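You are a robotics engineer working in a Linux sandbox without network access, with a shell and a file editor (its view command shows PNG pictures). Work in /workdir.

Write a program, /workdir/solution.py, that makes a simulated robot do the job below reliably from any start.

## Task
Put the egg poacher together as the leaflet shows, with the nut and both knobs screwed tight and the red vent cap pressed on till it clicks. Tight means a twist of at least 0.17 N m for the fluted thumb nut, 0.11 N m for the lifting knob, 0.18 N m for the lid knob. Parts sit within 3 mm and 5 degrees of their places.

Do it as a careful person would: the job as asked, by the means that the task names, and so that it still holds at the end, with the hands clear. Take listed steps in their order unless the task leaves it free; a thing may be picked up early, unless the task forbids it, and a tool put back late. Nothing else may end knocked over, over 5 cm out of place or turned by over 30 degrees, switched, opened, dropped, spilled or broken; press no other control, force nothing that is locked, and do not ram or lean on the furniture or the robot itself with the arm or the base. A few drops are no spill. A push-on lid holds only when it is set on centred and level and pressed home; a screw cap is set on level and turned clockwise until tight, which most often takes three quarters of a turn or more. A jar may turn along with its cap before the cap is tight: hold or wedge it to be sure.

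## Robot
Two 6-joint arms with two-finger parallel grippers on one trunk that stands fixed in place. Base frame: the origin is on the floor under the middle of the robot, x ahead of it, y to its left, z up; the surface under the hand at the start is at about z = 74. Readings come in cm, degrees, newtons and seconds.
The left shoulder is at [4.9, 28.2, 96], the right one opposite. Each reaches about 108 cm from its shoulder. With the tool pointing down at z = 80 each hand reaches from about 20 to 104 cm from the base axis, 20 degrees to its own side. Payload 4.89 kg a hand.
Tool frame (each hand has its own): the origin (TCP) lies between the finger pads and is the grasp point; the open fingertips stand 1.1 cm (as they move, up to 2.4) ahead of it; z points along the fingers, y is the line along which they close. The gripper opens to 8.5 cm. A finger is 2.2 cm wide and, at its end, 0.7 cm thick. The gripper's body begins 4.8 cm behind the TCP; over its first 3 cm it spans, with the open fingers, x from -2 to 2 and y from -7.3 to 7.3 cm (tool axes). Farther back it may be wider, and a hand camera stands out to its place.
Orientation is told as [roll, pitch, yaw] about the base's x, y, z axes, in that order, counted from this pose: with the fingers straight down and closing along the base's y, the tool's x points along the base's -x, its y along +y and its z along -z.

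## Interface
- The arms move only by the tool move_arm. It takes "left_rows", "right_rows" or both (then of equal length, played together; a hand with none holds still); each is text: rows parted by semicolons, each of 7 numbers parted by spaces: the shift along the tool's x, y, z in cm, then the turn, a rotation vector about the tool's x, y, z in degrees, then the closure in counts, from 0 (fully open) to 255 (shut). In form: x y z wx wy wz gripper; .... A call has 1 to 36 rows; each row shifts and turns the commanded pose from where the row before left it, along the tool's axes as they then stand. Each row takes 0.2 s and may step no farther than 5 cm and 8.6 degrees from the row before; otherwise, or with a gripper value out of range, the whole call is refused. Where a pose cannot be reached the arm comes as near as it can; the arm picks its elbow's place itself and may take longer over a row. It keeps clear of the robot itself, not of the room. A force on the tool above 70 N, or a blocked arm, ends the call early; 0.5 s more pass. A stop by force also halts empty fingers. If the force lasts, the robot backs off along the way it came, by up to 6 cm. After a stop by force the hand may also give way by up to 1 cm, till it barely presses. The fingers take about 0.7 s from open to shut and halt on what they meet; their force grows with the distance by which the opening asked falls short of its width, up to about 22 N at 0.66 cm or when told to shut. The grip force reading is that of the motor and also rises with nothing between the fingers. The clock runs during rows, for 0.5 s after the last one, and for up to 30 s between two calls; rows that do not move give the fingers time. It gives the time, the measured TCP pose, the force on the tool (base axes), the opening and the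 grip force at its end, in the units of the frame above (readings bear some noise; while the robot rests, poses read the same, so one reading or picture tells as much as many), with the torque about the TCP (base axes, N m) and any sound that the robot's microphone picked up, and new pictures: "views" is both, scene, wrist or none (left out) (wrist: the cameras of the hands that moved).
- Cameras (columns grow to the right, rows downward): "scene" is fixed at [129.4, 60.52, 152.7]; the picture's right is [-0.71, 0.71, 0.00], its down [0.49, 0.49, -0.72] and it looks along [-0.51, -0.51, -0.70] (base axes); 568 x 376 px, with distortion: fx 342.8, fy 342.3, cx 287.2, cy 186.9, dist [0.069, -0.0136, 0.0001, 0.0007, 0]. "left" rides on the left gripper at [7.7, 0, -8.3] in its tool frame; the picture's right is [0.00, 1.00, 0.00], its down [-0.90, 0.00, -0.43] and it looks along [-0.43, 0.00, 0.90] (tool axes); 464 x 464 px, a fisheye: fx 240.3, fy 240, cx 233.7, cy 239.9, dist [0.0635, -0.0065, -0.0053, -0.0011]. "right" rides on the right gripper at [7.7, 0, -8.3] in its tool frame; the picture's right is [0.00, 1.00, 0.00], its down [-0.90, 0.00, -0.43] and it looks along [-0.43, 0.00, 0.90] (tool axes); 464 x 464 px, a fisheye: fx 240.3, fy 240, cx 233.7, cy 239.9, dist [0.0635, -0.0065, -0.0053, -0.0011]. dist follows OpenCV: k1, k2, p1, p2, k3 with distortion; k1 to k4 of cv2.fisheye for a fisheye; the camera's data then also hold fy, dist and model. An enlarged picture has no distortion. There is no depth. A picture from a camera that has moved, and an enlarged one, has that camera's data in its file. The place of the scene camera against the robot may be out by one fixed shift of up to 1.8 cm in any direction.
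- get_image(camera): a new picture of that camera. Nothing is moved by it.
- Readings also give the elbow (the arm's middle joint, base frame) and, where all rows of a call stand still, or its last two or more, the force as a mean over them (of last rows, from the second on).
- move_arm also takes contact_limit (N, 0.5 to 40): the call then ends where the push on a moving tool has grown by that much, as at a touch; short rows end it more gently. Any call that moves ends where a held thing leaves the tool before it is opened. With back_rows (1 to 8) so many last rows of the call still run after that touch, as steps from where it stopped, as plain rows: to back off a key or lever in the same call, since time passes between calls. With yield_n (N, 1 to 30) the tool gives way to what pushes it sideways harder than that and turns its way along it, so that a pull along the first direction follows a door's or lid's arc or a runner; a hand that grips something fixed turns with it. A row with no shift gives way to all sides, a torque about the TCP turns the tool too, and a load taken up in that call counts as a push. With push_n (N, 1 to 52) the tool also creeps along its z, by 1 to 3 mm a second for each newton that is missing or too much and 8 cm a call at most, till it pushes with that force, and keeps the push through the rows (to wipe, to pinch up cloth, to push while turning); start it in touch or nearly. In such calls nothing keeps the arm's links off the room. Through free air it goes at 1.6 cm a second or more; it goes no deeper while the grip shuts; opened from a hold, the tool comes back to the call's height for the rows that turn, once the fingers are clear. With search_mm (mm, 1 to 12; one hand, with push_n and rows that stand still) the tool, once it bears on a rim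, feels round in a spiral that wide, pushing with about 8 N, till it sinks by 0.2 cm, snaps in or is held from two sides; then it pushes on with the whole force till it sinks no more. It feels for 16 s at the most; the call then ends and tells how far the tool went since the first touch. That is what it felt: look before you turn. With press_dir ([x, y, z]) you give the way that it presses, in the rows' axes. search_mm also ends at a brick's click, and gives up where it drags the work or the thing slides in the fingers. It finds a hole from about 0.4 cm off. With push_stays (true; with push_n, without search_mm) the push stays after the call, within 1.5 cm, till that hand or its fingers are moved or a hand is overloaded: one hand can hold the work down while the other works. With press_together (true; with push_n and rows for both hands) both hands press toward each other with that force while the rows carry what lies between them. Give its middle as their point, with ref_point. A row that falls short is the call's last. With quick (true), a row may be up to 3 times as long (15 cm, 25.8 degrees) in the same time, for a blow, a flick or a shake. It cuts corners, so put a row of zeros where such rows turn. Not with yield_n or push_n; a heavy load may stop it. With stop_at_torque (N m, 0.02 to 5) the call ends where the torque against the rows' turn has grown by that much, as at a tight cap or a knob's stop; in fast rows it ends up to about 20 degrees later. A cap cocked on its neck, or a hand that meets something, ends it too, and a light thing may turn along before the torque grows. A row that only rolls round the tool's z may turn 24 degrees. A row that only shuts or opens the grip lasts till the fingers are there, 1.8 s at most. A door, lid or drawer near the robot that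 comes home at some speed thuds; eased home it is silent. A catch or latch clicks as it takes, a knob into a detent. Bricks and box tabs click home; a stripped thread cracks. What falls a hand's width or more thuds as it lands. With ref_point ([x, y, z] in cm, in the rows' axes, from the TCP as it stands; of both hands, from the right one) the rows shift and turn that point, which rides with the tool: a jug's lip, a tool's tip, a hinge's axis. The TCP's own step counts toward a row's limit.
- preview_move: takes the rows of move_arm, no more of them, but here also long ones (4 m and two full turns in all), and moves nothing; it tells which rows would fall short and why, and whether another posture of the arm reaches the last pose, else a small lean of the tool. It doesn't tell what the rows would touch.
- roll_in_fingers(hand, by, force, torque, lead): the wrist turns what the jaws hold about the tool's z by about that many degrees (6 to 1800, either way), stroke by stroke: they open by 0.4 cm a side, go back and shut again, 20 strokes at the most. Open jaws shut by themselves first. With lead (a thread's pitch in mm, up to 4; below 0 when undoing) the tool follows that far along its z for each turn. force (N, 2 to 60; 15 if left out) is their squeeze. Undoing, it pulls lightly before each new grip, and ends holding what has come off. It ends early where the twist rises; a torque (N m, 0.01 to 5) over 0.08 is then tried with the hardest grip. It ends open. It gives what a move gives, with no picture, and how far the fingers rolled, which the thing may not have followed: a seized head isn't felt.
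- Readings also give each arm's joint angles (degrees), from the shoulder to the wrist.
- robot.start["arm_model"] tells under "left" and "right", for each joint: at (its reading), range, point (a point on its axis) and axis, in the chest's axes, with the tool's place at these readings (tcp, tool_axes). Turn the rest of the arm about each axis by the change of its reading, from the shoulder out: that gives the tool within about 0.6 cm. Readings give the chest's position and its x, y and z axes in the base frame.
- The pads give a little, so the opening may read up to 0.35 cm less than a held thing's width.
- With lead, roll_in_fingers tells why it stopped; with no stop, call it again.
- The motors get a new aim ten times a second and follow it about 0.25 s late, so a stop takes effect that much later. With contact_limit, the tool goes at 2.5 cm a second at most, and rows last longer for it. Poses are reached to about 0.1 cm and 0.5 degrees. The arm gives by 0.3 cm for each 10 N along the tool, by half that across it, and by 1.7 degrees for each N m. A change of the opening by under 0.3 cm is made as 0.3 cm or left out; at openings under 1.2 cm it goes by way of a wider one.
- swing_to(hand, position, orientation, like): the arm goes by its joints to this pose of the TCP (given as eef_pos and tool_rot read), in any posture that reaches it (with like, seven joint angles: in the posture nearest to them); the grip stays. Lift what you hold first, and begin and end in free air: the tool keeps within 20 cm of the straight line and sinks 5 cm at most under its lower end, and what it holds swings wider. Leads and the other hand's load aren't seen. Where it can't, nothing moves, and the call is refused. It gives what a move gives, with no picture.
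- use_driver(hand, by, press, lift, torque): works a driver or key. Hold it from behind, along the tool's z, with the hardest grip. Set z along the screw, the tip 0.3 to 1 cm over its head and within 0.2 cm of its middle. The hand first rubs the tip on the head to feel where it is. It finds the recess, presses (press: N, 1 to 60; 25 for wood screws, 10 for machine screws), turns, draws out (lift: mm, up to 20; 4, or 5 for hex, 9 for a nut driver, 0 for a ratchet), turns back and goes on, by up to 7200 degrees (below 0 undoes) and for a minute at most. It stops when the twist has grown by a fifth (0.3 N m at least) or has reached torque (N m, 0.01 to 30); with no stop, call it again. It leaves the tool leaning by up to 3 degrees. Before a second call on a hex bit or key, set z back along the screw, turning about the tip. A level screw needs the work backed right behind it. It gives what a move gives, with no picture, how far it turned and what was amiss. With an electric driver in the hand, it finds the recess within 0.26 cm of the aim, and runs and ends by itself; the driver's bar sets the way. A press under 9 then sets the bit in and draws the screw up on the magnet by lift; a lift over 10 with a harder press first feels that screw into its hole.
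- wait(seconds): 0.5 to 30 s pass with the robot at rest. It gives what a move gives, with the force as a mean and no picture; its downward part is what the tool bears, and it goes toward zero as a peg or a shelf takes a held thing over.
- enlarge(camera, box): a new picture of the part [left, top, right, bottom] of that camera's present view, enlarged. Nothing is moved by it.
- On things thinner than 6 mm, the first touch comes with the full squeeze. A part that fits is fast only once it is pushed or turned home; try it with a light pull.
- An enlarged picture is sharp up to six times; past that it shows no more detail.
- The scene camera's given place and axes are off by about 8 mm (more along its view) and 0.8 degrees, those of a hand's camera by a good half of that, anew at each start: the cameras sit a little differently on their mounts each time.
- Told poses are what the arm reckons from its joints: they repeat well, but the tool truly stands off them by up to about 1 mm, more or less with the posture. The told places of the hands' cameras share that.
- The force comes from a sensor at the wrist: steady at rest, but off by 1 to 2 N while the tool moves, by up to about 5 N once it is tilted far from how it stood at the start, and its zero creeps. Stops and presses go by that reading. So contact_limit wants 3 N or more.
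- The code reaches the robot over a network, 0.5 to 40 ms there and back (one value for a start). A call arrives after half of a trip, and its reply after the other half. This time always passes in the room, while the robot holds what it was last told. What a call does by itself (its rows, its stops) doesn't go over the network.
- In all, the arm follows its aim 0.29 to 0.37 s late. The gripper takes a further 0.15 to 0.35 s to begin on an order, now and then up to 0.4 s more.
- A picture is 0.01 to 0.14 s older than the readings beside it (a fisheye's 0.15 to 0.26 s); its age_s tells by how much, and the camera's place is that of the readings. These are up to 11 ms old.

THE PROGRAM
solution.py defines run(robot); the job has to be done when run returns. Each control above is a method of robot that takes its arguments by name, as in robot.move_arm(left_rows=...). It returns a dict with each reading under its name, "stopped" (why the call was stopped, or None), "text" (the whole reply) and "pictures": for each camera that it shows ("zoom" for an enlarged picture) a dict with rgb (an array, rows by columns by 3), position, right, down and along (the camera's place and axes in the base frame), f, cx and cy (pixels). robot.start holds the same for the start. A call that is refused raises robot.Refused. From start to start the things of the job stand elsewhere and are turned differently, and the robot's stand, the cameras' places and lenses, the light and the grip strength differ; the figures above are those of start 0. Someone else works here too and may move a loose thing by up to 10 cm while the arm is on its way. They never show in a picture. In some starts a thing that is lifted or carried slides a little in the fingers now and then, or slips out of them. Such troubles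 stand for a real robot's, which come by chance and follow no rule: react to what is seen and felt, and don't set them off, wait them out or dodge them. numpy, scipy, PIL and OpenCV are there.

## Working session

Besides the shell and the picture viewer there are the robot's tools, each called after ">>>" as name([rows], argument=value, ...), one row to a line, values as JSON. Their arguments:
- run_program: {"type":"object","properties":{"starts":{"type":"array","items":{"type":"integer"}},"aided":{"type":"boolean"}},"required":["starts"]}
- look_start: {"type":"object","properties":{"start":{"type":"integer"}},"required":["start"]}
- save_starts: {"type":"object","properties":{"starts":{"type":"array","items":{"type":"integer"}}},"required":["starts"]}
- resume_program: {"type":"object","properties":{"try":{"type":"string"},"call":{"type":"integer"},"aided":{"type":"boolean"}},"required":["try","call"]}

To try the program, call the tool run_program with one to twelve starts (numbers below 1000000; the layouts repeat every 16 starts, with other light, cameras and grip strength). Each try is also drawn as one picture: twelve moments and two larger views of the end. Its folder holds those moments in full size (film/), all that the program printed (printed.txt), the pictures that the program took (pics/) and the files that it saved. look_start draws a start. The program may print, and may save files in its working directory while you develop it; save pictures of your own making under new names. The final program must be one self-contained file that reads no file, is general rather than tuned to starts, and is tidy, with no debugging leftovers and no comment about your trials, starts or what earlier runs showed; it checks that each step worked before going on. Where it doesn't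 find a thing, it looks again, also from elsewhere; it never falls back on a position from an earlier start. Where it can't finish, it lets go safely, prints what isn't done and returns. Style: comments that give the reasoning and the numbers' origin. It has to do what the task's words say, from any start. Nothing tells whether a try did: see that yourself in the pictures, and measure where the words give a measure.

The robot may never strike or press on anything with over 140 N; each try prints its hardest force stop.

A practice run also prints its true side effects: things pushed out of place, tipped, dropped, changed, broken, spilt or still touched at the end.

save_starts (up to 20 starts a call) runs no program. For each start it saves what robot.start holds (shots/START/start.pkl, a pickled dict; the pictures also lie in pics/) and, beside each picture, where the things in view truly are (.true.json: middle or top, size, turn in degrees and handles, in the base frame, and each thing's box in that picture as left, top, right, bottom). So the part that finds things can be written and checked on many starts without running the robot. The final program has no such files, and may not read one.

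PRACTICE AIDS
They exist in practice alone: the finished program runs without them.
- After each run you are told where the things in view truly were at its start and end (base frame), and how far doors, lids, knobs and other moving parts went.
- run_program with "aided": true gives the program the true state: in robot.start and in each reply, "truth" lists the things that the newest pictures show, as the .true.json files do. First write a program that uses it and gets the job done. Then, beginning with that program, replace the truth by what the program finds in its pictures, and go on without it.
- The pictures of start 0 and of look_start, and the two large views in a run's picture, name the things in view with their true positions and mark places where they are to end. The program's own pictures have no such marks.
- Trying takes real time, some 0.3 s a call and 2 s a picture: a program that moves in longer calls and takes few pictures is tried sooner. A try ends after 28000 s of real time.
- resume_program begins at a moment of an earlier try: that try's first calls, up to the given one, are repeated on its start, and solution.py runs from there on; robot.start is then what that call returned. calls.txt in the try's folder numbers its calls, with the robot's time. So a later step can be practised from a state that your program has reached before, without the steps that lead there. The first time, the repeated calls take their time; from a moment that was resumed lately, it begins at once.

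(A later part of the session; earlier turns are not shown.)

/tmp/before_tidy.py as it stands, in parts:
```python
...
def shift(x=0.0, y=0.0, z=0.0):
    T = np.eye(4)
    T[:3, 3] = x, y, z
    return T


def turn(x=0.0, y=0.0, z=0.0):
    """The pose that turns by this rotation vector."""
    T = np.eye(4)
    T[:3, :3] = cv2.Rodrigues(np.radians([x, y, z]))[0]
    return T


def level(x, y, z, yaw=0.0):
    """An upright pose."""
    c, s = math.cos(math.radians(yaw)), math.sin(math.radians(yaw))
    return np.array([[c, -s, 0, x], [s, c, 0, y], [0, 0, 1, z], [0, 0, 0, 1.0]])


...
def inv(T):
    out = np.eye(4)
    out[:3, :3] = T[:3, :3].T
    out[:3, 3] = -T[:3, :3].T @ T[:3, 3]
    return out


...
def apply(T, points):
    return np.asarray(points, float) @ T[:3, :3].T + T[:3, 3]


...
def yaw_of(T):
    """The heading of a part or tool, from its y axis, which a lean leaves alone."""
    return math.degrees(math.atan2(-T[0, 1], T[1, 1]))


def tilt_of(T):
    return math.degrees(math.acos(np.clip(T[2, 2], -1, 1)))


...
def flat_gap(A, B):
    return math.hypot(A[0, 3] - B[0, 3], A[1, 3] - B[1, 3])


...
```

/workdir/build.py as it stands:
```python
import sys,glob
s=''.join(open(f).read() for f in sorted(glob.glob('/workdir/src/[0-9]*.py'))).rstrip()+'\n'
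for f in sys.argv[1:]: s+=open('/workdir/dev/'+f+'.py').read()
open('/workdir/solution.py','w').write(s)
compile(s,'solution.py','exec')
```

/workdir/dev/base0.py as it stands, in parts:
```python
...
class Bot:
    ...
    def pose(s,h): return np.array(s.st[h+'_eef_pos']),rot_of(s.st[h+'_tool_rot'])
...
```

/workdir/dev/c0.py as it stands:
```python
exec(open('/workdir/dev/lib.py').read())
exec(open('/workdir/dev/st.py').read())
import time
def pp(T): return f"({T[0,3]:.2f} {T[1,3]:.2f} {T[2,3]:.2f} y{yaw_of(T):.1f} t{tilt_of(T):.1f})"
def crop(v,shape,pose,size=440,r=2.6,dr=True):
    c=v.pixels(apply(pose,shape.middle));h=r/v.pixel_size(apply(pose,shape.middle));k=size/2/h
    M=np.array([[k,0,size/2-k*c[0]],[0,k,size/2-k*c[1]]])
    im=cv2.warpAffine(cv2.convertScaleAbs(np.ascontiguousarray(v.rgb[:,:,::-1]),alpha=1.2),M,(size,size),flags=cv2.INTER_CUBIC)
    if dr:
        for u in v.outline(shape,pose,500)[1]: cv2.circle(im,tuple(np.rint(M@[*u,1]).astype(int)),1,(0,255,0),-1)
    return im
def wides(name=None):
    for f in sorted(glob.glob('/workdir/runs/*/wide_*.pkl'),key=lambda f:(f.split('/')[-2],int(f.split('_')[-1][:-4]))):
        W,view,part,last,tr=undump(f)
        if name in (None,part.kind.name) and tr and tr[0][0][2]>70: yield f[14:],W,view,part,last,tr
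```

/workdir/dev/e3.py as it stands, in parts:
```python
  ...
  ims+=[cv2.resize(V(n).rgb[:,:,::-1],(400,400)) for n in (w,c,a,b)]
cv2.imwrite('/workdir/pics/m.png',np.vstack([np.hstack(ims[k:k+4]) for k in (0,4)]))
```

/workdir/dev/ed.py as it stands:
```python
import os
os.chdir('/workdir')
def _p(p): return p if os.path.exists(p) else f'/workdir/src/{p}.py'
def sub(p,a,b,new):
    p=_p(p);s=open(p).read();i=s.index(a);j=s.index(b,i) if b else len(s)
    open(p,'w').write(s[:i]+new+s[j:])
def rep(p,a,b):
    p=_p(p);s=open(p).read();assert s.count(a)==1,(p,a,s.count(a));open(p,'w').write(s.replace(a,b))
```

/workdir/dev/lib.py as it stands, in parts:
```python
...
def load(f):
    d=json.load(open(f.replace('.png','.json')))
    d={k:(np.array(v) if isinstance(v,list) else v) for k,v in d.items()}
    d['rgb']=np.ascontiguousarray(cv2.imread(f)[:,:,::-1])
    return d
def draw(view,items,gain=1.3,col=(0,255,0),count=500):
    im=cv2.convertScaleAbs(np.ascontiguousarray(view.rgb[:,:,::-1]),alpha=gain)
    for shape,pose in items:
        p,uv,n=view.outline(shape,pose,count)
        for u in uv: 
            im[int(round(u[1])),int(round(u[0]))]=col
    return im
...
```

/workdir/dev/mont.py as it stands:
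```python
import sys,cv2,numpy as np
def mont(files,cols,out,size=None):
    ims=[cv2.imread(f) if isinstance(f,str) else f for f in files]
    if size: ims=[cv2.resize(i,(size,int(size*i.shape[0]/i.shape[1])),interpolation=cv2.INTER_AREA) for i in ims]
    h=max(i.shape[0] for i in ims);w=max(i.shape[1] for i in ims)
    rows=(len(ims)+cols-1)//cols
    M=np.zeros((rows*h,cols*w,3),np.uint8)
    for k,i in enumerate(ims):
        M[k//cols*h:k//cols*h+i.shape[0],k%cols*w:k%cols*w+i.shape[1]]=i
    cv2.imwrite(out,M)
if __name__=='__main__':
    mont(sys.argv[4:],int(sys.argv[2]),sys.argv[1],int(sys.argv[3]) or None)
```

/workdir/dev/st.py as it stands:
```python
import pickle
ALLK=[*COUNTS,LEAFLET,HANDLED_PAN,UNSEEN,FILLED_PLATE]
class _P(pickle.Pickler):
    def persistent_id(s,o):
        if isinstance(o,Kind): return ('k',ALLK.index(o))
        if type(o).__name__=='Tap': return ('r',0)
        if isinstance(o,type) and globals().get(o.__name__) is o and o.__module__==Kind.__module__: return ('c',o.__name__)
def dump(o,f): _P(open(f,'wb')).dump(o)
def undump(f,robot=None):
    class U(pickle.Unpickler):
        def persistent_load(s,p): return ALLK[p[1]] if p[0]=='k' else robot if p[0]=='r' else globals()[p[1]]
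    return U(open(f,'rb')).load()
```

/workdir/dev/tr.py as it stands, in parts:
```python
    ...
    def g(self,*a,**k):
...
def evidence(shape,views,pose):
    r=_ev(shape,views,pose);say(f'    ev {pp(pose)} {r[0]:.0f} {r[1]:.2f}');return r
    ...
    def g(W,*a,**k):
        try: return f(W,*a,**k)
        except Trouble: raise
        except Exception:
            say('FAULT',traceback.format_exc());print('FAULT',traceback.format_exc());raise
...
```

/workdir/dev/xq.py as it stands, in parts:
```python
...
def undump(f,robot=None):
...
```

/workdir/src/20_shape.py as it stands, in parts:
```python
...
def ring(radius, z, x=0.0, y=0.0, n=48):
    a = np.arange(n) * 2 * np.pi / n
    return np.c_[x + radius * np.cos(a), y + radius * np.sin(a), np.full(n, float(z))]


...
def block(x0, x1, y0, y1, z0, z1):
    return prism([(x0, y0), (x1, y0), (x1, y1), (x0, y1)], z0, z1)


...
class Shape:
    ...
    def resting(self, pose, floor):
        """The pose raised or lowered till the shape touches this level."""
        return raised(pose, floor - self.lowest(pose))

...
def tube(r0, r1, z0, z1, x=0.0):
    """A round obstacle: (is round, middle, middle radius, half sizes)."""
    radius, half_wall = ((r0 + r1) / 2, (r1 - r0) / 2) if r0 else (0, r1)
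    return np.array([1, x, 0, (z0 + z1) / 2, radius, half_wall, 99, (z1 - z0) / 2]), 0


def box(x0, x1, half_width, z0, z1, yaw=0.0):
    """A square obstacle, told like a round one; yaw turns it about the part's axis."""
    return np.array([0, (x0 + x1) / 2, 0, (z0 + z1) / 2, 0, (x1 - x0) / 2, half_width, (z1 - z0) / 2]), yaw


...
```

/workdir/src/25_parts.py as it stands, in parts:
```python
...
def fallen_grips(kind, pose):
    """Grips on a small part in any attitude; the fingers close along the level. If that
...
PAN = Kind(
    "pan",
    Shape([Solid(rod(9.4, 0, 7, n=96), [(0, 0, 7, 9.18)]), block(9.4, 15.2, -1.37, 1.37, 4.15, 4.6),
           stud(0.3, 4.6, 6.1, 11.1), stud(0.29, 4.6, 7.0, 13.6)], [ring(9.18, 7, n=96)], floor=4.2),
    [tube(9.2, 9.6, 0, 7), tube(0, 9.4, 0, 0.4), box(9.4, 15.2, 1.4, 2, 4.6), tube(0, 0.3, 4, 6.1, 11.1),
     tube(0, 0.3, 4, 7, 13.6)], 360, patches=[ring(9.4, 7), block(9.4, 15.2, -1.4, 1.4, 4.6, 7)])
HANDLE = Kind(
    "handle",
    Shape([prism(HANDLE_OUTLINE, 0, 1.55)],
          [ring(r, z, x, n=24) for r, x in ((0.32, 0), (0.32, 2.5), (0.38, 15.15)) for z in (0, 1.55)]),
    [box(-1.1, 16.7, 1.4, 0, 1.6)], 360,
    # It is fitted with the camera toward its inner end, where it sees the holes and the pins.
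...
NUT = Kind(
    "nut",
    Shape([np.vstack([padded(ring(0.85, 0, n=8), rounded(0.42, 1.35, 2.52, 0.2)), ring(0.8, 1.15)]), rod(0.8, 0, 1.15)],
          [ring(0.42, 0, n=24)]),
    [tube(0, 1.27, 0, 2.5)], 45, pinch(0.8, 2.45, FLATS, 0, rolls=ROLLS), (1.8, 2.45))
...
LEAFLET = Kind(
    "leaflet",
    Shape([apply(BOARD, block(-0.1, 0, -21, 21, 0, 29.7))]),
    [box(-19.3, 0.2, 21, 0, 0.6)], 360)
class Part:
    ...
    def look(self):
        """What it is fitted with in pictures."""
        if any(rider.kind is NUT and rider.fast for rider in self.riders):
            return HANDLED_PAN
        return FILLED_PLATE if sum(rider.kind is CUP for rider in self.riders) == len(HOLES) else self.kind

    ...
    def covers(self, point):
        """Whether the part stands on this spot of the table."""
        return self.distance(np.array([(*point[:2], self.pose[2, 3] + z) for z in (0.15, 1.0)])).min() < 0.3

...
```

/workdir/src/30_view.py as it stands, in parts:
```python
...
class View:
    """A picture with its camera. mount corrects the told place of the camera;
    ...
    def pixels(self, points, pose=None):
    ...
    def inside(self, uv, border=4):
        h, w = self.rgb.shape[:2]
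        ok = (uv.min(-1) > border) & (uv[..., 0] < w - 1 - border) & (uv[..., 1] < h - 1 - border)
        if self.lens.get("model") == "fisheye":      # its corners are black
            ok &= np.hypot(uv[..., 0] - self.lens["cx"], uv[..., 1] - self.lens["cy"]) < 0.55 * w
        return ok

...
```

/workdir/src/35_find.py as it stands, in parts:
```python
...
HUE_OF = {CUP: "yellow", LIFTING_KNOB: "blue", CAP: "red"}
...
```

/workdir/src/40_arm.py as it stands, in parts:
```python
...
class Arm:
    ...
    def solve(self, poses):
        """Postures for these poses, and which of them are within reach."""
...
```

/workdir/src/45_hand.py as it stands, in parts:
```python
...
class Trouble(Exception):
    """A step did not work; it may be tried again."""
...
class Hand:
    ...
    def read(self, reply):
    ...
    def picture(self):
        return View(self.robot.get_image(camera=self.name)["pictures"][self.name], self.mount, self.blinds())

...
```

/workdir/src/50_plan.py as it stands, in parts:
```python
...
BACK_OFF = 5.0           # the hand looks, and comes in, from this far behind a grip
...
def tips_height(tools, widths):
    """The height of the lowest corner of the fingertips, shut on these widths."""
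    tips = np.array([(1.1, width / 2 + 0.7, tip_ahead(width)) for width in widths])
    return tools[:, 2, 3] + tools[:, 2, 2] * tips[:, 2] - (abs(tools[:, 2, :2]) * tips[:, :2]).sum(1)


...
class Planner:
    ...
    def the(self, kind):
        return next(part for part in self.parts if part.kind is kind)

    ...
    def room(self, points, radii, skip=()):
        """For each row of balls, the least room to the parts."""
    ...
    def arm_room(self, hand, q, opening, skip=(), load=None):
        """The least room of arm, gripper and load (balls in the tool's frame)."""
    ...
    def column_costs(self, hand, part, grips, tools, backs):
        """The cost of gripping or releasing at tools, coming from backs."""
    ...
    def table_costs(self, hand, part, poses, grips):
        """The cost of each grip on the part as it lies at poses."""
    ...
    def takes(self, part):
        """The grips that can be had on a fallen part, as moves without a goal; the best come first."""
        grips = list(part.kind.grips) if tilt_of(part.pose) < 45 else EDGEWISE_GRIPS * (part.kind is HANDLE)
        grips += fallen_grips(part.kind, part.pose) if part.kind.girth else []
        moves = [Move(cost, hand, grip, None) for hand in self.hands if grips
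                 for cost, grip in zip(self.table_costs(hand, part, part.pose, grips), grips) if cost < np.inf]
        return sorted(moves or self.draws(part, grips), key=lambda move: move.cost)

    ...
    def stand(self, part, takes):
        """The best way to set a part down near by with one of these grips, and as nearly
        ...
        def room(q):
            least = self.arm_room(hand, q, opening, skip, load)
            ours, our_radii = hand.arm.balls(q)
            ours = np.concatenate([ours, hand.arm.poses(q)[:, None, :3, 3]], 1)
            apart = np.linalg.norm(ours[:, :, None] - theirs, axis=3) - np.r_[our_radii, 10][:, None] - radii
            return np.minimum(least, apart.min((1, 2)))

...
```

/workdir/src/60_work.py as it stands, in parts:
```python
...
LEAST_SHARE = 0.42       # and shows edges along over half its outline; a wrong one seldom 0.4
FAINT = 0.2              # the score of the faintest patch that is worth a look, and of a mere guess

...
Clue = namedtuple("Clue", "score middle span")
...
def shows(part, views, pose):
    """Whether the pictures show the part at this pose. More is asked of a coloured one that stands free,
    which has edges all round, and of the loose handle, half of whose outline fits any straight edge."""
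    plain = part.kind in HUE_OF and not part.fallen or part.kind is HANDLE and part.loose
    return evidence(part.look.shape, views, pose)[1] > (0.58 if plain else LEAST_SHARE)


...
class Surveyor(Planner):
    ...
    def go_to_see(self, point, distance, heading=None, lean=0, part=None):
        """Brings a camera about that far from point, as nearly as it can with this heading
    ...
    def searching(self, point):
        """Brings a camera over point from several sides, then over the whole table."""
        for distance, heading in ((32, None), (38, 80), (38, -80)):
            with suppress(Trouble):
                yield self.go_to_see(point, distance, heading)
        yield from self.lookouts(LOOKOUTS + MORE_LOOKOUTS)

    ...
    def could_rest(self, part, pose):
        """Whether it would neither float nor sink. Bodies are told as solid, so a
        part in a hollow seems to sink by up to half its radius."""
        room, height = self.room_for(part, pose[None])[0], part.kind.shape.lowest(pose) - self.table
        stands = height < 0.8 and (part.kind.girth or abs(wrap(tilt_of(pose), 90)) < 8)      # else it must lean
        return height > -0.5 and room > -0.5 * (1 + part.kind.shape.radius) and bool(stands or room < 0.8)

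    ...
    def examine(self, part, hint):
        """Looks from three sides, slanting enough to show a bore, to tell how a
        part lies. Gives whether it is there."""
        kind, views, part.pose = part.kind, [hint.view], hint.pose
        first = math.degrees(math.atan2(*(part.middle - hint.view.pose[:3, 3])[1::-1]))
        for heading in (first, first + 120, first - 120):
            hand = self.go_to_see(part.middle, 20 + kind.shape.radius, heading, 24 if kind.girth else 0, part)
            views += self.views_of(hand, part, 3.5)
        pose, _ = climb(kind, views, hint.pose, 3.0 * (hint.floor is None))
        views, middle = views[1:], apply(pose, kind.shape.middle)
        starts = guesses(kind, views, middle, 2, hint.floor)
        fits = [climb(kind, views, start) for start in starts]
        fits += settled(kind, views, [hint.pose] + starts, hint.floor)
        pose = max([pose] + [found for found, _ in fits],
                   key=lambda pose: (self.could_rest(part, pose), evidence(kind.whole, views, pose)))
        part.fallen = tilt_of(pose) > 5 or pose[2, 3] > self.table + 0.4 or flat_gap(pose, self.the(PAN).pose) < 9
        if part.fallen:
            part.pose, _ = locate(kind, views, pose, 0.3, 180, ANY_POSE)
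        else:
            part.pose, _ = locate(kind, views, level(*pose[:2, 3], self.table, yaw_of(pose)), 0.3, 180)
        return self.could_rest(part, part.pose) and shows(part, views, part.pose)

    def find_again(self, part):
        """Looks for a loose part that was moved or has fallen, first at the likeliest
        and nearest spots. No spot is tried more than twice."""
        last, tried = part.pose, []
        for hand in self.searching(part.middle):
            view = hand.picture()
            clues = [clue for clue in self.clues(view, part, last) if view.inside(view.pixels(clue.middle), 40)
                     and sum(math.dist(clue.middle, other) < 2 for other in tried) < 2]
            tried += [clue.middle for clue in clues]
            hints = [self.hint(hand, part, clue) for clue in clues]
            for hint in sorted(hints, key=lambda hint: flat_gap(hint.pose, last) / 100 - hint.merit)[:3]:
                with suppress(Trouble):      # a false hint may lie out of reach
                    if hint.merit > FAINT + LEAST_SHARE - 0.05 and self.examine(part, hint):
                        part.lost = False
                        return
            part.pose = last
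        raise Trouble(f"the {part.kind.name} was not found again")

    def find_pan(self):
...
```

```bash
cd /workdir; cat > /tmp/p.py <<'EOF'
exec(open('/workdir/dev/ed.py').read())
rep('60_work','''        return self.could_rest(part, part.pose) and shows(part, views, part.pose)

    def find_again(self, part):
        """Looks for a loose part that was moved or has fallen, first at the likeliest
        and nearest spots. No spot is tried more than twice."""
        last, tried = part.pose, []
        for hand in self.searching(part.middle):
            view = hand.picture()
            clues = [clue for clue in self.clues(view, part, last) if view.inside(view.pixels(clue.middle), 40)
                     and sum(math.dist(clue.middle, other) < 2 for other in tried) < 2]
            tried += [clue.middle for clue in clues]
            hints = [self.hint(hand, part, clue) for clue in clues]
            for hint in sorted(hints, key=lambda hint: flat_gap(hint.pose, last) / 100 - hint.merit)[:3]:
                with suppress(Trouble):      # a false hint may lie out of reach
                    if hint.merit > FAINT + LEAST_SHARE - 0.05 and self.examine(part, hint):
                        part.lost = False
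                        return
            part.pose = last
        raise Trouble(f"the {part.kind.name} was not found again")
''','''        return self.could_rest(part, part.pose) * shows(part, views, part.pose)

    def on_the_table(self, point):
        """Whether a point lies near the part of the table that is known, and not on the leaflet's
        pictures. Farther out there may be things in the arms' way that were never looked at."""
        beyond = -cv2.pointPolygonTest(self.bare.astype(np.float32), point[:2], True)
        return beyond < 15 and not self.the(LEAFLET).covers(point)

    def peeks(self, part, last):
        """Under the pan's bracket and handle, a small part shows only to a slanting look from the side."""
        pan = self.the(PAN).pose
        for x, side in itertools.product((13, 21), (90, -90)):
            middle = apply(pan, (x, 0, part.kind.shape.middle[2]))
            if part.kind.girth and math.dist(middle[:2], last[:2, 3]) < 20:
                with suppress(Trouble):
                    yield self.go_to_see(middle, 24, yaw_of(pan) + side, 24, part), [Clue(FAINT, middle, 4.5)]

    def leads(self, part, last):
        """Brings a camera to one place after another; gives its hand and the clues
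        to a lost part that it has in view. No spot comes up more than twice."""
        tried = []
        for count, hand in enumerate(self.searching(part.middle)):
            view = hand.picture()
            clues = [clue for clue in self.clues(view, part, last) if view.inside(view.pixels(clue.middle), 40)
                     and self.on_the_table(clue.middle) and sum(math.dist(clue.middle, old) < 2 for old in tried) < 2]
            tried += [clue.middle for clue in clues]
            yield hand, clues
            if count == 0:
                yield from self.peeks(part, last)

    def find_again(self, part):
        """Looks for a loose part that was moved or has fallen, first at the likeliest and nearest
        spots. A doubtful find is taken only when the whole search has brought no better one."""
        last, finds = part.pose, []
        for hand, clues in self.leads(part, last):
            hints = [self.hint(hand, part, clue) for clue in clues]
            for hint in sorted(hints, key=lambda hint: flat_gap(hint.pose, last) / 100 - hint.merit)[:3]:
                with suppress(Trouble):      # a false hint may lie out of reach
                    if hint.merit > FAINT + LEAST_SHARE - 0.05 and (share := self.examine(part, hint)):
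                        finds.append((share, part.pose, part.fallen))
                        if share > SURE_SHARE:
                            part.lost = False
                            return
            part.pose = last
        if not finds:
            raise Trouble(f"the {part.kind.name} was not found again")
        _, part.pose, part.fallen = max(finds, key=lambda find: find[0])
        part.lost = False
''')
rep('60_work','''        part lies. Gives whether it is there."""''','''        part lies. Gives the share of its outline that is seen, or 0 if it isn't there."""''')
rep('60_work','''    """Whether the pictures show the part at this pose. More is asked of a coloured one that stands free,
    which has edges all round, and of the loose handle, half of whose outline fits any straight edge."""
    plain = part.kind in HUE_OF and not part.fallen or part.kind is HANDLE and part.loose
    return evidence(part.look.shape, views, pose)[1] > (0.58 if plain else LEAST_SHARE)
''','''    """The share of the part's outline that the pictures show at this pose, or 0 if it is too small. More is
    asked of a coloured part that stands free, which has edges all round, and of the loose handle, half of
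    whose outline fits any straight edge."""
    plain = part.kind in HUE_OF and not part.fallen or part.kind is HANDLE and part.loose
    share = evidence(part.look.shape, views, pose)[1]
    return share if share > (SURE_SHARE if plain else LEAST_SHARE) else 0
''')
rep('60_work','''FAINT = 0.2 ''','''SURE_SHARE = 0.58        # and hardly ever this much
FAINT = 0.2 ''')
EOF
python3 /tmp/p.py; grep -n "shows(" src/*; cat dev/resume.txt; python3 build.py hook st tr xq
```

```text
src/60_work.py:19:def shows(part, views, pose):
src/60_work.py:258:        if not shows(part, views, pose):
src/60_work.py:336:        return self.could_rest(part, part.pose) * shows(part, views, part.pose)
src/80_job.py:391:        there = shows(part, views, pose) and flat_gap(pose, base.pose @ part.seat) < 0.6
047_start113/state_166.pkl
```

>>> resume_program(try="046_start113", call=183)

```text
start 113: the program ran to its end; ended at 3967 s after 1318 calls; force stops 0; side effects: none; picture: runs/062_start113/film.png
truly, at the start (base frame, cm): poacher pan middle [69.0, 2.8, 77.5], turned 90.0 degrees; pan handle middle [82.5, 28.3, 74.8], turned -26.0 degrees; three-armed trivet middle [40.6, 35.6, 76.9], turned 91.0 degrees; cup plate middle [53.3, -34.4, 74.9], turned -77.0 degrees; poaching cup middle [66.1, 19.5, 76.4], turned -180.0 degrees; poaching cup middle [63.5, 32.4, 76.4], turned -81.0 degrees; poaching cup middle [71.1, 48.9, 76.4], turned -65.0 degrees; poaching cup middle [52.1, 52.3, 76.4], turned 41.0 degrees; poacher lid middle [83.3, -25.4, 77.4], turned -49.0 degrees; finger guard middle [59.7, -16.2, 74.6], turned 89.0 degrees; fluted thumb nut middle [88.3, 13.0, 75.2], turned 138.0 degrees; lifting knob middle [82.5, 40.1, 75.2], turned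 -172.0 degrees; lid knob middle [71.1, -45.3, 75.5], turned -76.0 degrees; vent cap middle [72.3, 37.1, 74.8], turned 174.0 degrees; leaflet middle [40.4, 2.5, 87.3], turned 92.0 degrees
truly, at the end (base frame, cm): poacher pan middle [69.0, 2.8, 77.5], turned 90.0 degrees; pan handle middle [69.0, 18.9, 79.2], turned 90.0 degrees; three-armed trivet middle [40.6, 35.6, 76.9], turned 91.0 degrees; cup plate middle [53.3, -34.4, 74.9], turned -77.0 degrees; poaching cup middle [57.7, 19.0, 76.4], turned -177.0 degrees; poaching cup middle [63.1, 42.4, 76.4], turned -80.0 degrees; poaching cup middle [71.1, 48.9, 76.4], turned -65.0 degrees; poaching cup middle [52.1, 52.3, 76.4], turned 41.0 degrees; poacher lid middle [83.3, -25.4, 77.4], turned -49.0 degrees; finger guard middle [59.7, -16.2, 74.6], turned 89.0 degrees; fluted thumb nut middle [69.2, 14.0, 75.1], turned -43.0 degrees; lifting knob middle [82.5, 40.1, 75.2], turned -172.0 degrees; lid knob middle [71.1, -45.3, 75.5], turned -76.0 degrees; vent cap middle [72.3, 37.1, 74.8], turned 174.0 degrees
Trying again, since the nut was not found again.
Trying again, since no way was found to move the nut.
Trying again, since the nut was not found again.
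Trying again, since the nut is not where it was.
Trying again, since no way was found to move the nut.
Trying again, since no way was found to move the nut.
Trying again, since no way was found to move the nut.
Trying again, since no way was found to move the nut.
Trying again, since no way was found to move the nut.
Trying again, since no way was found to move the nut.
Trying again, since no way was found to move the nut.
Trying again, since no way was found to move the nut.
Trying again, since no way was found to move the nut.
Trying again, since no way was found to move the nut.
Stopped the nut could not be fitted
```

```bash
cd /workdir; grep -v "^  #\|^    ev\|see settled\|^see examine" runs/062_start113/log.txt | cut -c1-160 | head -60;  grep -v "^  #\|^    ev\|see settled\|^see examine" runs/062_start113/log.txt | grep -n "FOUND\|TROUBLE" | cut -c1-150; ls runs/062_start113/*.pkl
```

```text
FIND nut
CLUES [67.  23.  75.2]2.5:0.60 [67.  17.  75.2]2.5:0.60 [63.1 37.1 75.2]2.5:0.59 [64.3 11.3 75.2]2.5:0.51 [68.8  0.2 75.7]9.0:0.20 [68.8  0.2 79.2]9.0:0.20 [68.
hint (69.56 23.28 75.84 y2.0 t116.5) 1.01 (1s)
hint (68.00 17.67 75.73 y-12.0 t113.1) 0.94 (1s)
hint (61.65 39.96 76.28 y100.4 t128.1) 0.99 (1s)
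hint (67.68 10.63 75.62 y-2.6 t108.3) 0.83 (1s)
hint (77.49 -1.03 76.54 y-13.7 t127.4) 0.47 (3s)
hint (75.14 2.19 78.06 y5.5 t54.0) 0.54 (3s)
hint (68.53 -1.24 84.03 y-65.5 t100.4) 0.20 (2s)
EXAMINE (69.56 23.28 75.84 y2.0 t116.5)
EXAMINED 0 (67.66 21.76 74.13 y13.4 t44.6) fallen True (13s)
EXAMINE (68.00 17.67 75.73 y-12.0 t113.1)
EXAMINED 0 (67.88 16.85 73.75 y-33.4 t14.8) fallen True (18s)
EXAMINE (67.68 10.63 75.62 y-2.6 t108.3)
EXAMINED 0 (66.68 10.84 74.43 y5.5 t45.2) fallen True (16s)
hint (69.24 14.16 74.13 y12.4 t30.5) 1.04 (1s)
EXAMINE (69.24 14.16 74.13 y12.4 t30.5)
EXAMINED 0 (69.03 14.04 74.23 y16.6 t38.8) fallen True (16s)
hint (66.94 15.98 74.43 y0.7 t31.7) 0.48 (1s)
hint (68.51 22.29 76.19 y14.9 t132.3) 0.57 (1s)
hint (64.32 23.17 74.74 y-7.9 t46.7) 0.50 (1s)
CLUES [66.6 13.3 75.2]2.5:0.31 [66.6 10.2 82. ]2.5:0.31 [66.6 18.7 75.2]2.5:0.27 [59.1 14.8 75.2]2.5:0.25 [68.8  0.2 75.7]9.0:0.20 [68.8  0.2 79.2]9.0:0.20 [68.
hint (65.79 16.01 75.27 y0.4 t89.8) 0.41 (1s)
hint (65.88 11.67 80.19 y-7.2 t84.6) 0.50 (1s)
hint (69.61 21.26 75.62 y0.5 t93.0) 0.87 (1s)
hint (58.07 15.76 74.78 y4.4 t60.3) 0.31 (1s)
hint (77.45 -4.12 75.84 y-25.2 t100.0) 0.45 (4s)
hint (76.42 -3.68 80.09 y-19.5 t105.1) 0.53 (5s)
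hint (78.45 -0.50 82.79 y-4.2 t97.0) 0.59 (5s)
EXAMINE (69.61 21.26 75.62 y0.5 t93.0)
EXAMINED 0 (67.92 22.41 74.18 y3.7 t55.5) fallen True (13s)
EXAMINE (78.45 -0.50 82.79 y-4.2 t97.0)
EXAMINED 0 (77.44 -2.34 79.11 y-0.4 t30.8) fallen True (17s)
CLUES [71.  44.4 75.2]2.5:0.49 [31.4 21.6 75.2]2.5:0.44 [31.6 21.7 75.5]2.5:0.44 [42.9 24.4 87.2]2.5:0.44 [41.3 25.2 75.2]2.5:0.43 [66.5 14.4 75.2]2.5:0.42 [68.
hint (70.41 44.79 74.74 y20.8 t60.0) 0.63 (1s)
hint (40.50 21.26 75.64 y87.9 t89.6) 0.80 (1s)
hint (68.16 15.01 75.33 y-0.2 t90.4) 0.75 (1s)
EXAMINE (68.16 15.01 75.33 y-0.2 t90.4)
EXAMINED 0 (66.46 16.26 74.77 y12.1 t48.8) fallen True (12s)
EXAMINE (40.50 21.26 75.64 y87.9 t89.6)
EXAMINED 0 (44.11 22.89 74.20 y-10.3 t33.8) fallen True (19s)
EXAMINE (70.41 44.79 74.74 y20.8 t60.0)
EXAMINED 0 (69.55 45.15 74.64 y32.7 t44.2) fallen True (16s)
CLUES [66.5 11.8 75.2]2.5:0.60 [66.8 17.2 75.2]2.5:0.58 [66.8 20.8 75.2]2.5:0.55 [62.9 37.  75.2]2.5:0.42 [68.8  0.2 75.7]9.0:0.20 [68.8  0.2 79.2]9.0:0.20 [68.
hint (65.89 11.76 74.71 y0.8 t54.8) 0.88 (1s)
hint (69.34 22.98 75.61 y10.6 t100.4) 0.87 (1s)
hint (64.14 38.50 74.84 y-11.7 t53.4) 0.77 (1s)
EXAMINE (65.89 11.76 74.71 y0.8 t54.8)
EXAMINED 0 (67.44 13.06 74.24 y8.0 t14.6) fallen True (14s)
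EXAMINE (69.34 22.98 75.61 y10.6 t100.4)
EXAMINED 0 (67.65 20.35 74.29 y4.6 t29.5) fallen True (17s)
EXAMINE (64.14 38.50 74.84 y-11.7 t53.4)
EXAMINED 0.0 (64.14 40.18 74.65 y-26.5 t44.4) fallen True (16s)
CLUES [64.2 37.3 75.2]2.5:0.38 [69.3 44.5 75.2]2.5:0.34 [72.6 43.9 75.2]2.5:0.28 [68.8  0.2 75.7]9.0:0.20 [68.8  0.2 79.2]9.0:0.20 [68.8  0.2 82.2]9.0:0.20 (0s)
hint (69.54 45.93 74.88 y1.9 t59.2) 0.42 (1s)
hint (70.46 44.78 74.63 y-8.6 t29.6) 0.80 (1s)
EXAMINE (70.46 44.78 74.63 y-8.6 t29.6)
EXAMINED 0 (71.17 44.54 75.05 y3.8 t29.4) fallen True (14s)
CLUES [68.4 28.5 75.2]2.5:0.60 [58.5 23.4 75.2]2.5:0.46 [94.5 64.5 75.2]2.5:0.43 [84.3 64.5 75.2]2.5:0.43 [68.8  0.2 75.7]9.0:0.20 [68.8  0.2 79.2]9.0:0.20 [68.
hint (68.69 25.77 73.98 y-2.2 t11.6) 0.71 (1s)
104:TROUBLE in find_again : the nut was not found again
213:FOUND (68.36 13.34 74.53 y25.5 t64.5) (543s)
214:TROUBLE in stand : no way was found to move the nut
259:TROUBLE in examine : a move was refused: row 1 steps farther than a row can; nothing moved
337:TROUBLE in find_again : the nut was not found again
453:FOUND (66.06 11.25 75.06 y-6.3 t45.1) (655s)
457:TROUBLE in take : the nut is not where it was
480:FOUND (68.27 13.23 74.66 y30.2 t70.9) (113s)
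481:TROUBLE in stand : no way was found to move the nut
500:FOUND (68.29 13.28 74.65 y31.2 t69.6) (107s)
501:TROUBLE in stand : no way was found to move the nut
520:FOUND (68.30 13.27 74.64 y31.8 t69.0) (99s)
521:TROUBLE in stand : no way was found to move the nut
540:FOUND (68.34 13.22 74.69 y32.6 t69.9) (95s)
541:TROUBLE in stand : no way was found to move the nut
560:FOUND (68.21 13.24 74.69 y30.4 t72.6) (96s)
561:TROUBLE in stand : no way was found to move the nut
580:FOUND (68.24 13.25 74.64 y29.0 t70.5) (98s)
581:TROUBLE in stand : no way was found to move the nut
600:FOUND (68.18 13.31 74.71 y29.2 t71.9) (105s)
601:TROUBLE in stand : no way was found to move the nut
620:FOUND (68.24 13.23 74.64 y-3.7 t70.4) (112s)
621:TROUBLE in stand : no way was found to move the nut
640:FOUND (68.17 13.30 74.66 y28.5 t70.8) (109s)
641:TROUBLE in stand : no way was found to move the nut
660:FOUND (68.22 13.23 74.64 y29.6 t70.5) (100s)
661:TROUBLE in stand : no way was found to move the nut
runs/062_start113/state_1125.pkl
runs/062_start113/state_1166.pkl
runs/062_start113/state_1201.pkl
runs/062_start113/state_1236.pkl
runs/062_start113/state_1272.pkl
runs/062_start113/state_1307.pkl
runs/062_start113/state_1342.pkl
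runs/062_start113/state_1377.pkl
runs/062_start113/state_1412.pkl
runs/062_start113/state_1447.pkl
runs/062_start113/state_166.pkl
runs/062_start113/state_381.pkl
runs/062_start113/state_616.pkl
runs/062_start113/state_873.pkl
```

```bash
cd /workdir; cat dev/lib.py | head -30; cat > /tmp/a.py <<'EOF'
exec(open('/workdir/dev/c0.py').read())
W=undump('/workdir/runs/062_start113/state_1166.pkl');nut=W.the(NUT);pan=W.the(PAN)
print(pp(nut.pose),nut.pose[:3,2].round(2),(inv(pan.pose)@np.r_[nut.middle,1]).round(2),pp(pan.pose))
for p in W.parts: print(p.kind.name,pp(p.pose),p.lost,p.base and p.base.kind.name)
nut.lost=False
grips=fallen_grips(NUT,nut.pose)
for hand in W.hands:
    tools=np.array([nut.pose@g.hold for g in grips])
    c=W.column_costs(hand,nut,grips,tools,tools@shift(z=-BACK_OFF))
    print(hand.name,len(grips),np.isfinite(c).sum(),np.isfinite(W.table_costs(hand,nut,nut.pose,grips)).sum())
    q,ok=hand.arm.solve(tools);room=W.arm_room(hand,q,4.05,[nut]);room[~ok]=-9
    th=tips_height(tools,[g.width for g in grips])-W.table
    for k in np.argsort(-np.minimum(room,th))[:8]: print('  ',round(room[k],2),round(th[k],2),grips[k].width,tools[k][:3,2].round(2),tools[k][:3,1].round(2),round(grips[k].cost,1))
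t=time.time();print(len(W.takes(nut)),time.time()-t)
EOF
python3 /tmp/a.py
```

```text
import sys,glob,json,os
sys.path.insert(0,'/workdir/dev')
for f in sorted(glob.glob('/workdir/src/[0-8]*.py')): exec(compile(open(f).read(),f,'exec'))
from mont import mont
from scipy.spatial import cKDTree
def load(f):
    d=json.load(open(f.replace('.png','.json')))
    d={k:(np.array(v) if isinstance(v,list) else v) for k,v in d.items()}
    d['rgb']=np.ascontiguousarray(cv2.imread(f)[:,:,::-1])
    return d
def draw(view,items,gain=1.3,col=(0,255,0),count=500):
    im=cv2.convertScaleAbs(np.ascontiguousarray(view.rgb[:,:,::-1]),alpha=gain)
    for shape,pose in items:
        p,uv,n=view.outline(shape,pose,count)
        for u in uv: 
            im[int(round(u[1])),int(round(u[0]))]=col
    return im
def fitdims(make,par,free,views,pose,sigma=ANY_HEIGHT,mount=None,reaches=(14,10,7,5,4,3,3,2.5),sp=0.3):
    par=dict(par);first=pose;p0=dict(par)
    for reach in reaches:
        sh=make(**par);pert=[make(**{**par,k:par[k]+0.01}) for k in free]
        O=[];W=[];J=[]
        for v in views:
            if mount is not None: v.pose=v.told@mount
            o,w,a,b=edge_terms(sh,v,pose,reach)
            if not len(o): continue
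            pts,uv,n=v.outline(sh,pose,400)
            eye=apply(inv(pose),v.pose[:3,3]);cols=[]
            for s2 in pert:
                q,al=s2.edge_points(eye,0.01);d,i=cKDTree(q).query(pts)
(68.27 13.23 74.66 y30.2 t70.9) [0.74 0.59 0.33] [13.96 -0.17  1.09  1.  ] (68.96 0.01 73.98 y89.7 t0.0)
leaflet (50.00 2.60 73.98 y1.0 t0.0) False None
handle (68.97 10.86 78.58 y90.3 t0.0) False pan
plate (53.32 -34.34 73.98 y13.7 t0.0) False None
vent cap (72.27 37.16 73.98 y0.5 t0.0) False None
nut (68.27 13.23 74.66 y30.2 t70.9) True None
lid knob (71.09 -45.18 73.98 y0.4 t0.0) False None
cup (63.10 42.40 73.98 y-80.0 t0.0) False None
lid (83.28 -25.27 73.98 y-139.1 t0.0) False None
cup (57.70 19.00 73.98 y-177.0 t0.0) False None
finger guard (59.67 -16.07 73.98 y0.5 t0.0) False None
lifting knob (82.53 40.16 73.98 y-22.5 t0.0) False None
cup (52.06 52.37 73.98 y39.8 t0.0) False None
cup (71.09 48.93 73.98 y-65.5 t0.0) False None
trivet (42.56 35.73 73.98 y90.8 t0.0) False None
pan (68.96 0.01 73.98 y89.7 t0.0) False None
left 2720 177 0
   0.34 0.4 3.2 [ 0.03 -0.21 -0.98] [0.99 0.15 0.  ] 4.7
   0.34 0.4 3.2 [ 0.03 -0.21 -0.98] [-0.99 -0.15 -0.  ] 4.7
   0.33 0.6 3.2 [ 0.03 -0.21 -0.98] [0.99 0.15 0.  ] 4.9
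   0.33 0.6 3.2 [ 0.03 -0.21 -0.98] [-0.99 -0.15 -0.  ] 4.9
   0.32 0.35 3.2 [ 0.06 -0.4  -0.91] [-0.99 -0.15 -0.  ] 4.4
   0.3 0.49 3.2 [-0. -0. -1.] [0.99 0.15 0.  ] 4.2
   0.3 0.49 3.2 [-0. -0. -1.] [-0.99 -0.15 -0.  ] 4.2
   0.3 0.79 3.2 [-0. -0. -1.] [-0.99 -0.15 -0.  ] 4.5
right 2720 150 0
   0.34 0.4 3.2 [ 0.03 -0.21 -0.98] [0.99 0.15 0.  ] 4.7
   0.34 0.4 3.2 [ 0.03 -0.21 -0.98] [-0.99 -0.15 -0.  ] 4.7
   0.33 0.6 3.2 [ 0.03 -0.21 -0.98] [0.99 0.15 0.  ] 4.9
   0.33 0.6 3.2 [ 0.03 -0.21 -0.98] [-0.99 -0.15 -0.  ] 4.9
   0.3 0.49 3.2 [-0. -0. -1.] [0.99 0.15 0.  ] 4.2
   0.3 0.79 3.2 [-0. -0. -1.] [0.99 0.15 0.  ] 4.5
   0.3 0.99 3.2 [-0. -0. -1.] [0.99 0.15 0.  ] 4.7
   0.3 0.49 3.2 [-0. -0. -1.] [-0.99 -0.15 -0.  ] 4.2
0 3.9447133541107178
```

```bash
cd /workdir; cat src/20_shape.py | sed -n 1,153p; cat > /tmp/a.py <<'EOF'
exec(open('/workdir/dev/c0.py').read())
W=undump('/workdir/runs/062_start113/state_1166.pkl');nut=W.the(NUT);pan=W.the(PAN)
ims=[]
for n in (2160,2167):
    v=View(load(f'/workdir/runs/046_start113/pics/{n}_zoom.png'),W.hands[0].mount)
    im=cv2.convertScaleAbs(np.ascontiguousarray(v.rgb[:,:,::-1]),alpha=1.6);im=cv2.resize(im,None,fx=1.5,fy=1.5)
    for x in np.arange(9.4,15.5,1):
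        for z in (1,2,3,4):
            for y,c in ((0,(0,255,0)),):
                u=v.pixels(apply(pan.pose,(x,y,z)))*1.5;cv2.circle(im,tuple(np.rint(u).astype(int)),2,c,-1)
                cv2.putText(im,f'{x:.0f},{z}',tuple(np.rint(u).astype(int)),0,.35,(255,255,255))
    ims.append(im)
cv2.imwrite('/workdir/pics/m.png',np.hstack(ims))
EOF
python3 /tmp/a.py
```

```text
# ----------------------------------------------------------------------------
# Shapes: unions of convex solids, plus crisp lines such as the rims of holes
# ----------------------------------------------------------------------------

def ring(radius, z, x=0.0, y=0.0, n=48):
    a = np.arange(n) * 2 * np.pi / n
    return np.c_[x + radius * np.cos(a), y + radius * np.sin(a), np.full(n, float(z))]


def lathe(profile, x=0.0, y=0.0, n=48):
    """The corners of a turned solid, from its (radius, height) pairs."""
    return np.vstack([ring(r, z, x, y, n) for r, z in profile])


def rod(radius, z0, z1, x=0.0, y=0.0, n=48):
    return lathe([(radius, z0), (radius, z1)], x, y, n)


def rounded(radius, z0, z1, fillet, below=0.0):
    """The profile of a rod whose upper and lower edges are rounded."""
    a = np.radians([0, 22.5, 45, 67.5, 90])
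    top = zip(radius - fillet * (1 - np.cos(a)), z1 - fillet * (1 - np.sin(a)))
    foot = zip(radius - below * (1 - np.cos(a)), z0 + below * (1 - np.sin(a)))
    return [*(foot if below else [(radius, z0)]), *top]


def prism(outline, z0, z1):
    return np.array([(x, y, z) for z in (z0, z1) for x, y in outline], float)


def block(x0, x1, y0, y1, z0, z1):
    return prism([(x0, y0), (x1, y0), (x1, y1), (x0, y1)], z0, z1)


def stud(radius, z0, z1, x=0.0):
    """A pin or a threaded stud, with its chamfer."""
    return lathe([(radius, z0), (radius, z1 - 0.12), (radius - 0.11, z1)], x, n=24)


def padded(points, profile):
    """A polygon with round corners: the profile turned about each of its points."""
    return np.vstack([lathe(profile, x, y, n=24) for x, y, *_ in points])


class Solid:
    """A convex solid: its faces' planes, and the two faces beside each edge.
    windows are upright holes (x, y, top, radius) through which one sees past it."""

    def __init__(self, corners, windows=()):
        self.corners, self.windows = corners, windows
        self.middle = corners.mean(0)
        self.radius = np.linalg.norm(corners - self.middle, axis=1).max()
        hull = ConvexHull(corners)
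        faces, (a, k) = hull.equations, np.nonzero(hull.neighbors >= 0)
        b = hull.neighbors[a, k]
        bend = np.einsum("ij,ij->i", faces[a, :3], faces[b, :3])
        keep = (a < b) & (bend < 0.99999)
        a, b, k = a[keep], b[keep], k[keep]
        self.ends = np.c_[hull.simplices[a, (k + 1) % 3], hull.simplices[a, (k + 2) % 3]]
        self.sides = faces[a], faces[b]
        self.crisp = bend[keep] < 0.5          # bent by over 60 degrees
        self.planes = np.unique(faces.round(5), axis=0)

    def edges(self, eye):
        """The outline as seen from eye, and the crisp edges that face it."""
        a, b = (side[:, :3] @ eye + side[:, 3] > 0 for side in self.sides)
        return self.ends[(a != b) | (self.crisp & a)]

    def hides(self, points, eye, swell=-0.02):
        """Which lines of sight pass through the solid, grown by swell."""
        rays = eye - points
        miss = np.linalg.norm(np.cross(rays, self.middle - points), axis=1) / np.linalg.norm(rays, axis=1)
        hidden = miss < self.radius + 0.3
        for x, y, top, radius in self.windows:
            heights = np.array([np.full(len(points), top), np.maximum(points[:, 2], self.corners[:, 2].min())])
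            through = points + rays * ((heights - points[:, 2]) / rays[:, 2])[..., None]
            hidden &= np.hypot(through[..., 0] - x, through[..., 1] - y).max(0) > radius - swell
        at_point = points[hidden] @ self.planes[:, :3].T + self.planes[:, 3] - swell
        slope = rays[hidden] @ self.planes[:, :3].T
        cross = -at_point / np.where(abs(slope) < 1e-9, 1e-9, slope)
        enter = np.where(slope <= -1e-9, cross, 0).max(1)
        leave = np.where(slope > -1e-9, cross, 1).min(1)
        hidden[hidden] = np.maximum(enter, 0) < np.minimum(leave, 1)
        return hidden


class Shape:
    """What a camera sees of a part. While it stands upright, edges below floor
    are left out, since shadows and the table's reflection blur them."""

    def __init__(self, solids, lines=(), floor=0.05):
        self.solids = [s if isinstance(s, Solid) else Solid(s) for s in solids]
        self.floor = floor
        pieces = [s.corners for s in self.solids] + list(lines)
        self.corners = np.vstack(pieces)
        self.first = np.cumsum([0] + [len(p) for p in pieces])
        loops = [np.arange(a, b) for a, b in zip(self.first[len(solids):], self.first[len(solids) + 1:])]
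        self.lines = [np.c_[i, np.roll(i, -1)] for i in loops]
        low, high = self.corners.min(0), self.corners.max(0)
        self.middle, self.radius = (low + high) / 2, max(high - low) / 2

    def edge_points(self, eye, spacing):
        """Points on the edges that face eye, and the edges' directions."""
        ends = np.vstack([s.edges(eye) + i for s, i in zip(self.solids, self.first)] + self.lines)
        a, b = self.corners[ends[:, 0]], self.corners[ends[:, 1]]
        length = np.linalg.norm(b - a, axis=1)
        total = np.cumsum(length)
        at = np.arange(spacing / 2, total[-1], spacing)
        k = np.searchsorted(total, at)
        along = (b - a)[k] / length[k, None]
        return b[k] - along * (total[k] - at)[:, None], along

    def lowest(self, pose):
        return min(apply(pose, self.corners)[:, 2].min(), pose[2, 3])

    def resting(self, pose, floor):
        """The pose raised or lowered till the shape touches this level."""
        return raised(pose, floor - self.lowest(pose))

    def about_middle(self, x=0.0, y=0.0, z=0.0):
        """The pose that turns the shape about its middle by this rotation vector."""
        return shift(*self.middle) @ turn(x, y, z) @ shift(*-self.middle)

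    def unhidden(self, points, eye):
        seen = np.ones(len(points), bool)
        for solid in self.solids:
            seen[seen] = ~solid.hides(points[seen], eye)
        return seen


def tube(r0, r1, z0, z1, x=0.0):
    """A round obstacle: (is round, middle, middle radius, half sizes)."""
    radius, half_wall = ((r0 + r1) / 2, (r1 - r0) / 2) if r0 else (0, r1)
    return np.array([1, x, 0, (z0 + z1) / 2, radius, half_wall, 99, (z1 - z0) / 2]), 0


def box(x0, x1, half_width, z0, z1, yaw=0.0):
    """A square obstacle, told like a round one; yaw turns it about the part's axis."""
    return np.array([0, (x0 + x1) / 2, 0, (z0 + z1) / 2, 0, (x1 - x0) / 2, half_width, (z1 - z0) / 2]), yaw


def distance_to(body, pose, points):
    """The signed distance of each point from the obstacles that make up a body."""
    best = np.inf
    for (is_round, x, y, z, radius, *half), yaw in body:
        p = apply(inv(pose @ level(0, 0, 0, yaw)), points) - (x, y, z)
        if is_round:
            p[..., 0] = np.hypot(p[..., 0], p[..., 1]) - radius
        out = abs(p) - half
        best = np.minimum(best, np.linalg.norm(np.maximum(out, 0), axis=-1) + np.minimum(out.max(-1), 0))
    return best
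```

View /workdir/pics/m.png

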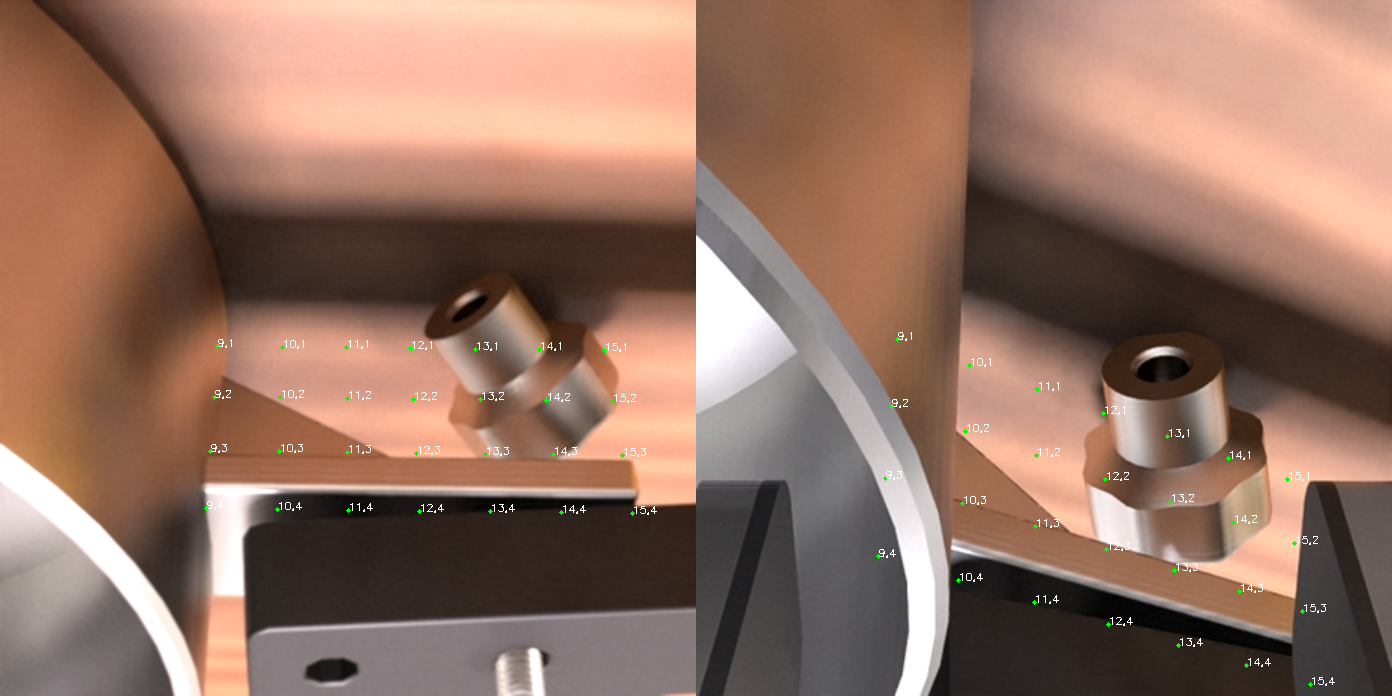

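```bash
cd /workdir; cat > /tmp/p.py <<'EOF'
exec(open('/workdir/dev/ed.py').read())
rep('25_parts','''    [tube(9.2, 9.6, 0, 7), tube(0, 9.4, 0, 0.4), box(9.4, 15.2, 1.4, 2, 4.6), tube(0, 0.3, 4, 6.1, 11.1),
     tube(0, 0.3, 4, 7, 13.6)], 360, patches=[ring(9.4, 7), block(9.4, 15.2, -1.4, 1.4, 4.6, 7)])''',
'''    [tube(9.2, 9.6, 0, 7), tube(0, 9.4, 0, 0.4), box(9.4, 15.2, 1.4, 4.15, 4.6), box(9.4, 11.5, 0.4, 1.8, 4.2),
     box(11.5, 13.5, 0.4, 2.9, 4.2), tube(0, 0.3, 4.2, 6.1, 11.1), tube(0, 0.3, 4.2, 7, 13.6)], 360,
    patches=[ring(9.4, 7), block(9.4, 15.2, -1.4, 1.4, 4.6, 7)])''')
EOF
python3 /tmp/p.py; cat > /tmp/a.py <<'EOF'
exec(open('/workdir/dev/c0.py').read())
W=undump('/workdir/runs/062_start113/state_1166.pkl');nut=W.the(NUT);pan=W.the(PAN);nut.lost=False
rng=np.random.default_rng(1)
poses=[nut.pose]
for i in range(24):
    tilt=rng.choice([0,70,95,95,70,180]);T=level(0,0,0,rng.uniform(0,360))@turn(y=tilt)
    T=NUT.shape.resting(T,0);m=apply(T,NUT.shape.middle)
    T=shift(*(apply(pan.pose,(rng.uniform(11.5,20),rng.uniform(-1.8,1.8),0))-[m[0],m[1],0]))@T
    poses.append(T)
for T in poses:
    nut.pose=T;t=time.time();mv=W.takes(nut)
    s=''
    if mv:
        try: m=W.stand(nut,mv);tool=T@m.grip.hold;s=f'stand t{tilt_of(m.goal):.0f} lean {180-tilt_of(tool):.0f} w{m.grip.width} cost {m.cost:.1f} draw {None if m.draw is None else m.draw[:2,3].round(1)}'
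        except Trouble as e: s=str(e)
    print((inv(pan.pose)@np.r_[nut.middle,1])[:2].round(1),f't{tilt_of(T):.0f}',len(mv),s,f'{time.time()-t:.0f}s',flush=True)
EOF
python3 /tmp/a.py
```

```text
[14.  -0.2] t71 0  4s
[12.7  1.6] t95 0  1s
[15.1  1.2] t95 0  1s
[11.7  0.9] t70 0  1s
[14.3  1. ] t95 0  1s
[12.6 -0.3] t0 0  7s
[13.7  0.9] t70 0  2s
[19.8  1.7] t0 46 stand t0 lean 30 w2.45 cost 4.7 draw None 2s
[16.1 -0.8] t70 1 stand t70 lean 36 w3.0 cost 8.8 draw [1.5 2.6] 1s
[15.9 -1.4] t70 7 stand t0 lean 36 w2.45 cost 4.7 draw None 1s
[18.1  0.4] t0 38 stand t0 lean 36 w2.45 cost 4.1 draw [0. 9.] 11s
[16.  -0.1] t70 2 stand t0 lean 42 w2.45 cost 7.7 draw None 1s
[17.   1.3] t180 0  3s
[18.6  0. ] t70 42 stand t0 lean 30 w2.45 cost 3.1 draw [0. 9.] 8s
[17.9 -1.3] t95 10 stand t70 lean 42 w2.45 cost 4.6 draw None 1s
[18.2 -1.1] t95 6 stand t95 lean 36 w3.1 cost 9.0 draw None 1s
[13.1 -1.5] t70 2 stand t70 lean 36 w3.0 cost 11.0 draw None 1s
[19.  -0.1] t70 34 stand t70 lean 24 w2.9 cost 7.3 draw [0. 9.] 6s
[11.6  0.5] t180 0  2s
[13.9 -1. ] t70 0  1s
[18.3  1.7] t70 20 stand t70 lean 24 w3.2 cost 10.7 draw [-1.5 -2.6] 2s
[19.1 -0.3] t180 0  5s
[11.7  0.6] t0 0  3s
[19.   0.6] t95 44 stand t95 lean 24 w3.0 cost 6.7 draw [0. 9.] 6s
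[18. -1.] t180 1 stand t120 lean 30 w2.45 cost 5.6 draw None 1s
```

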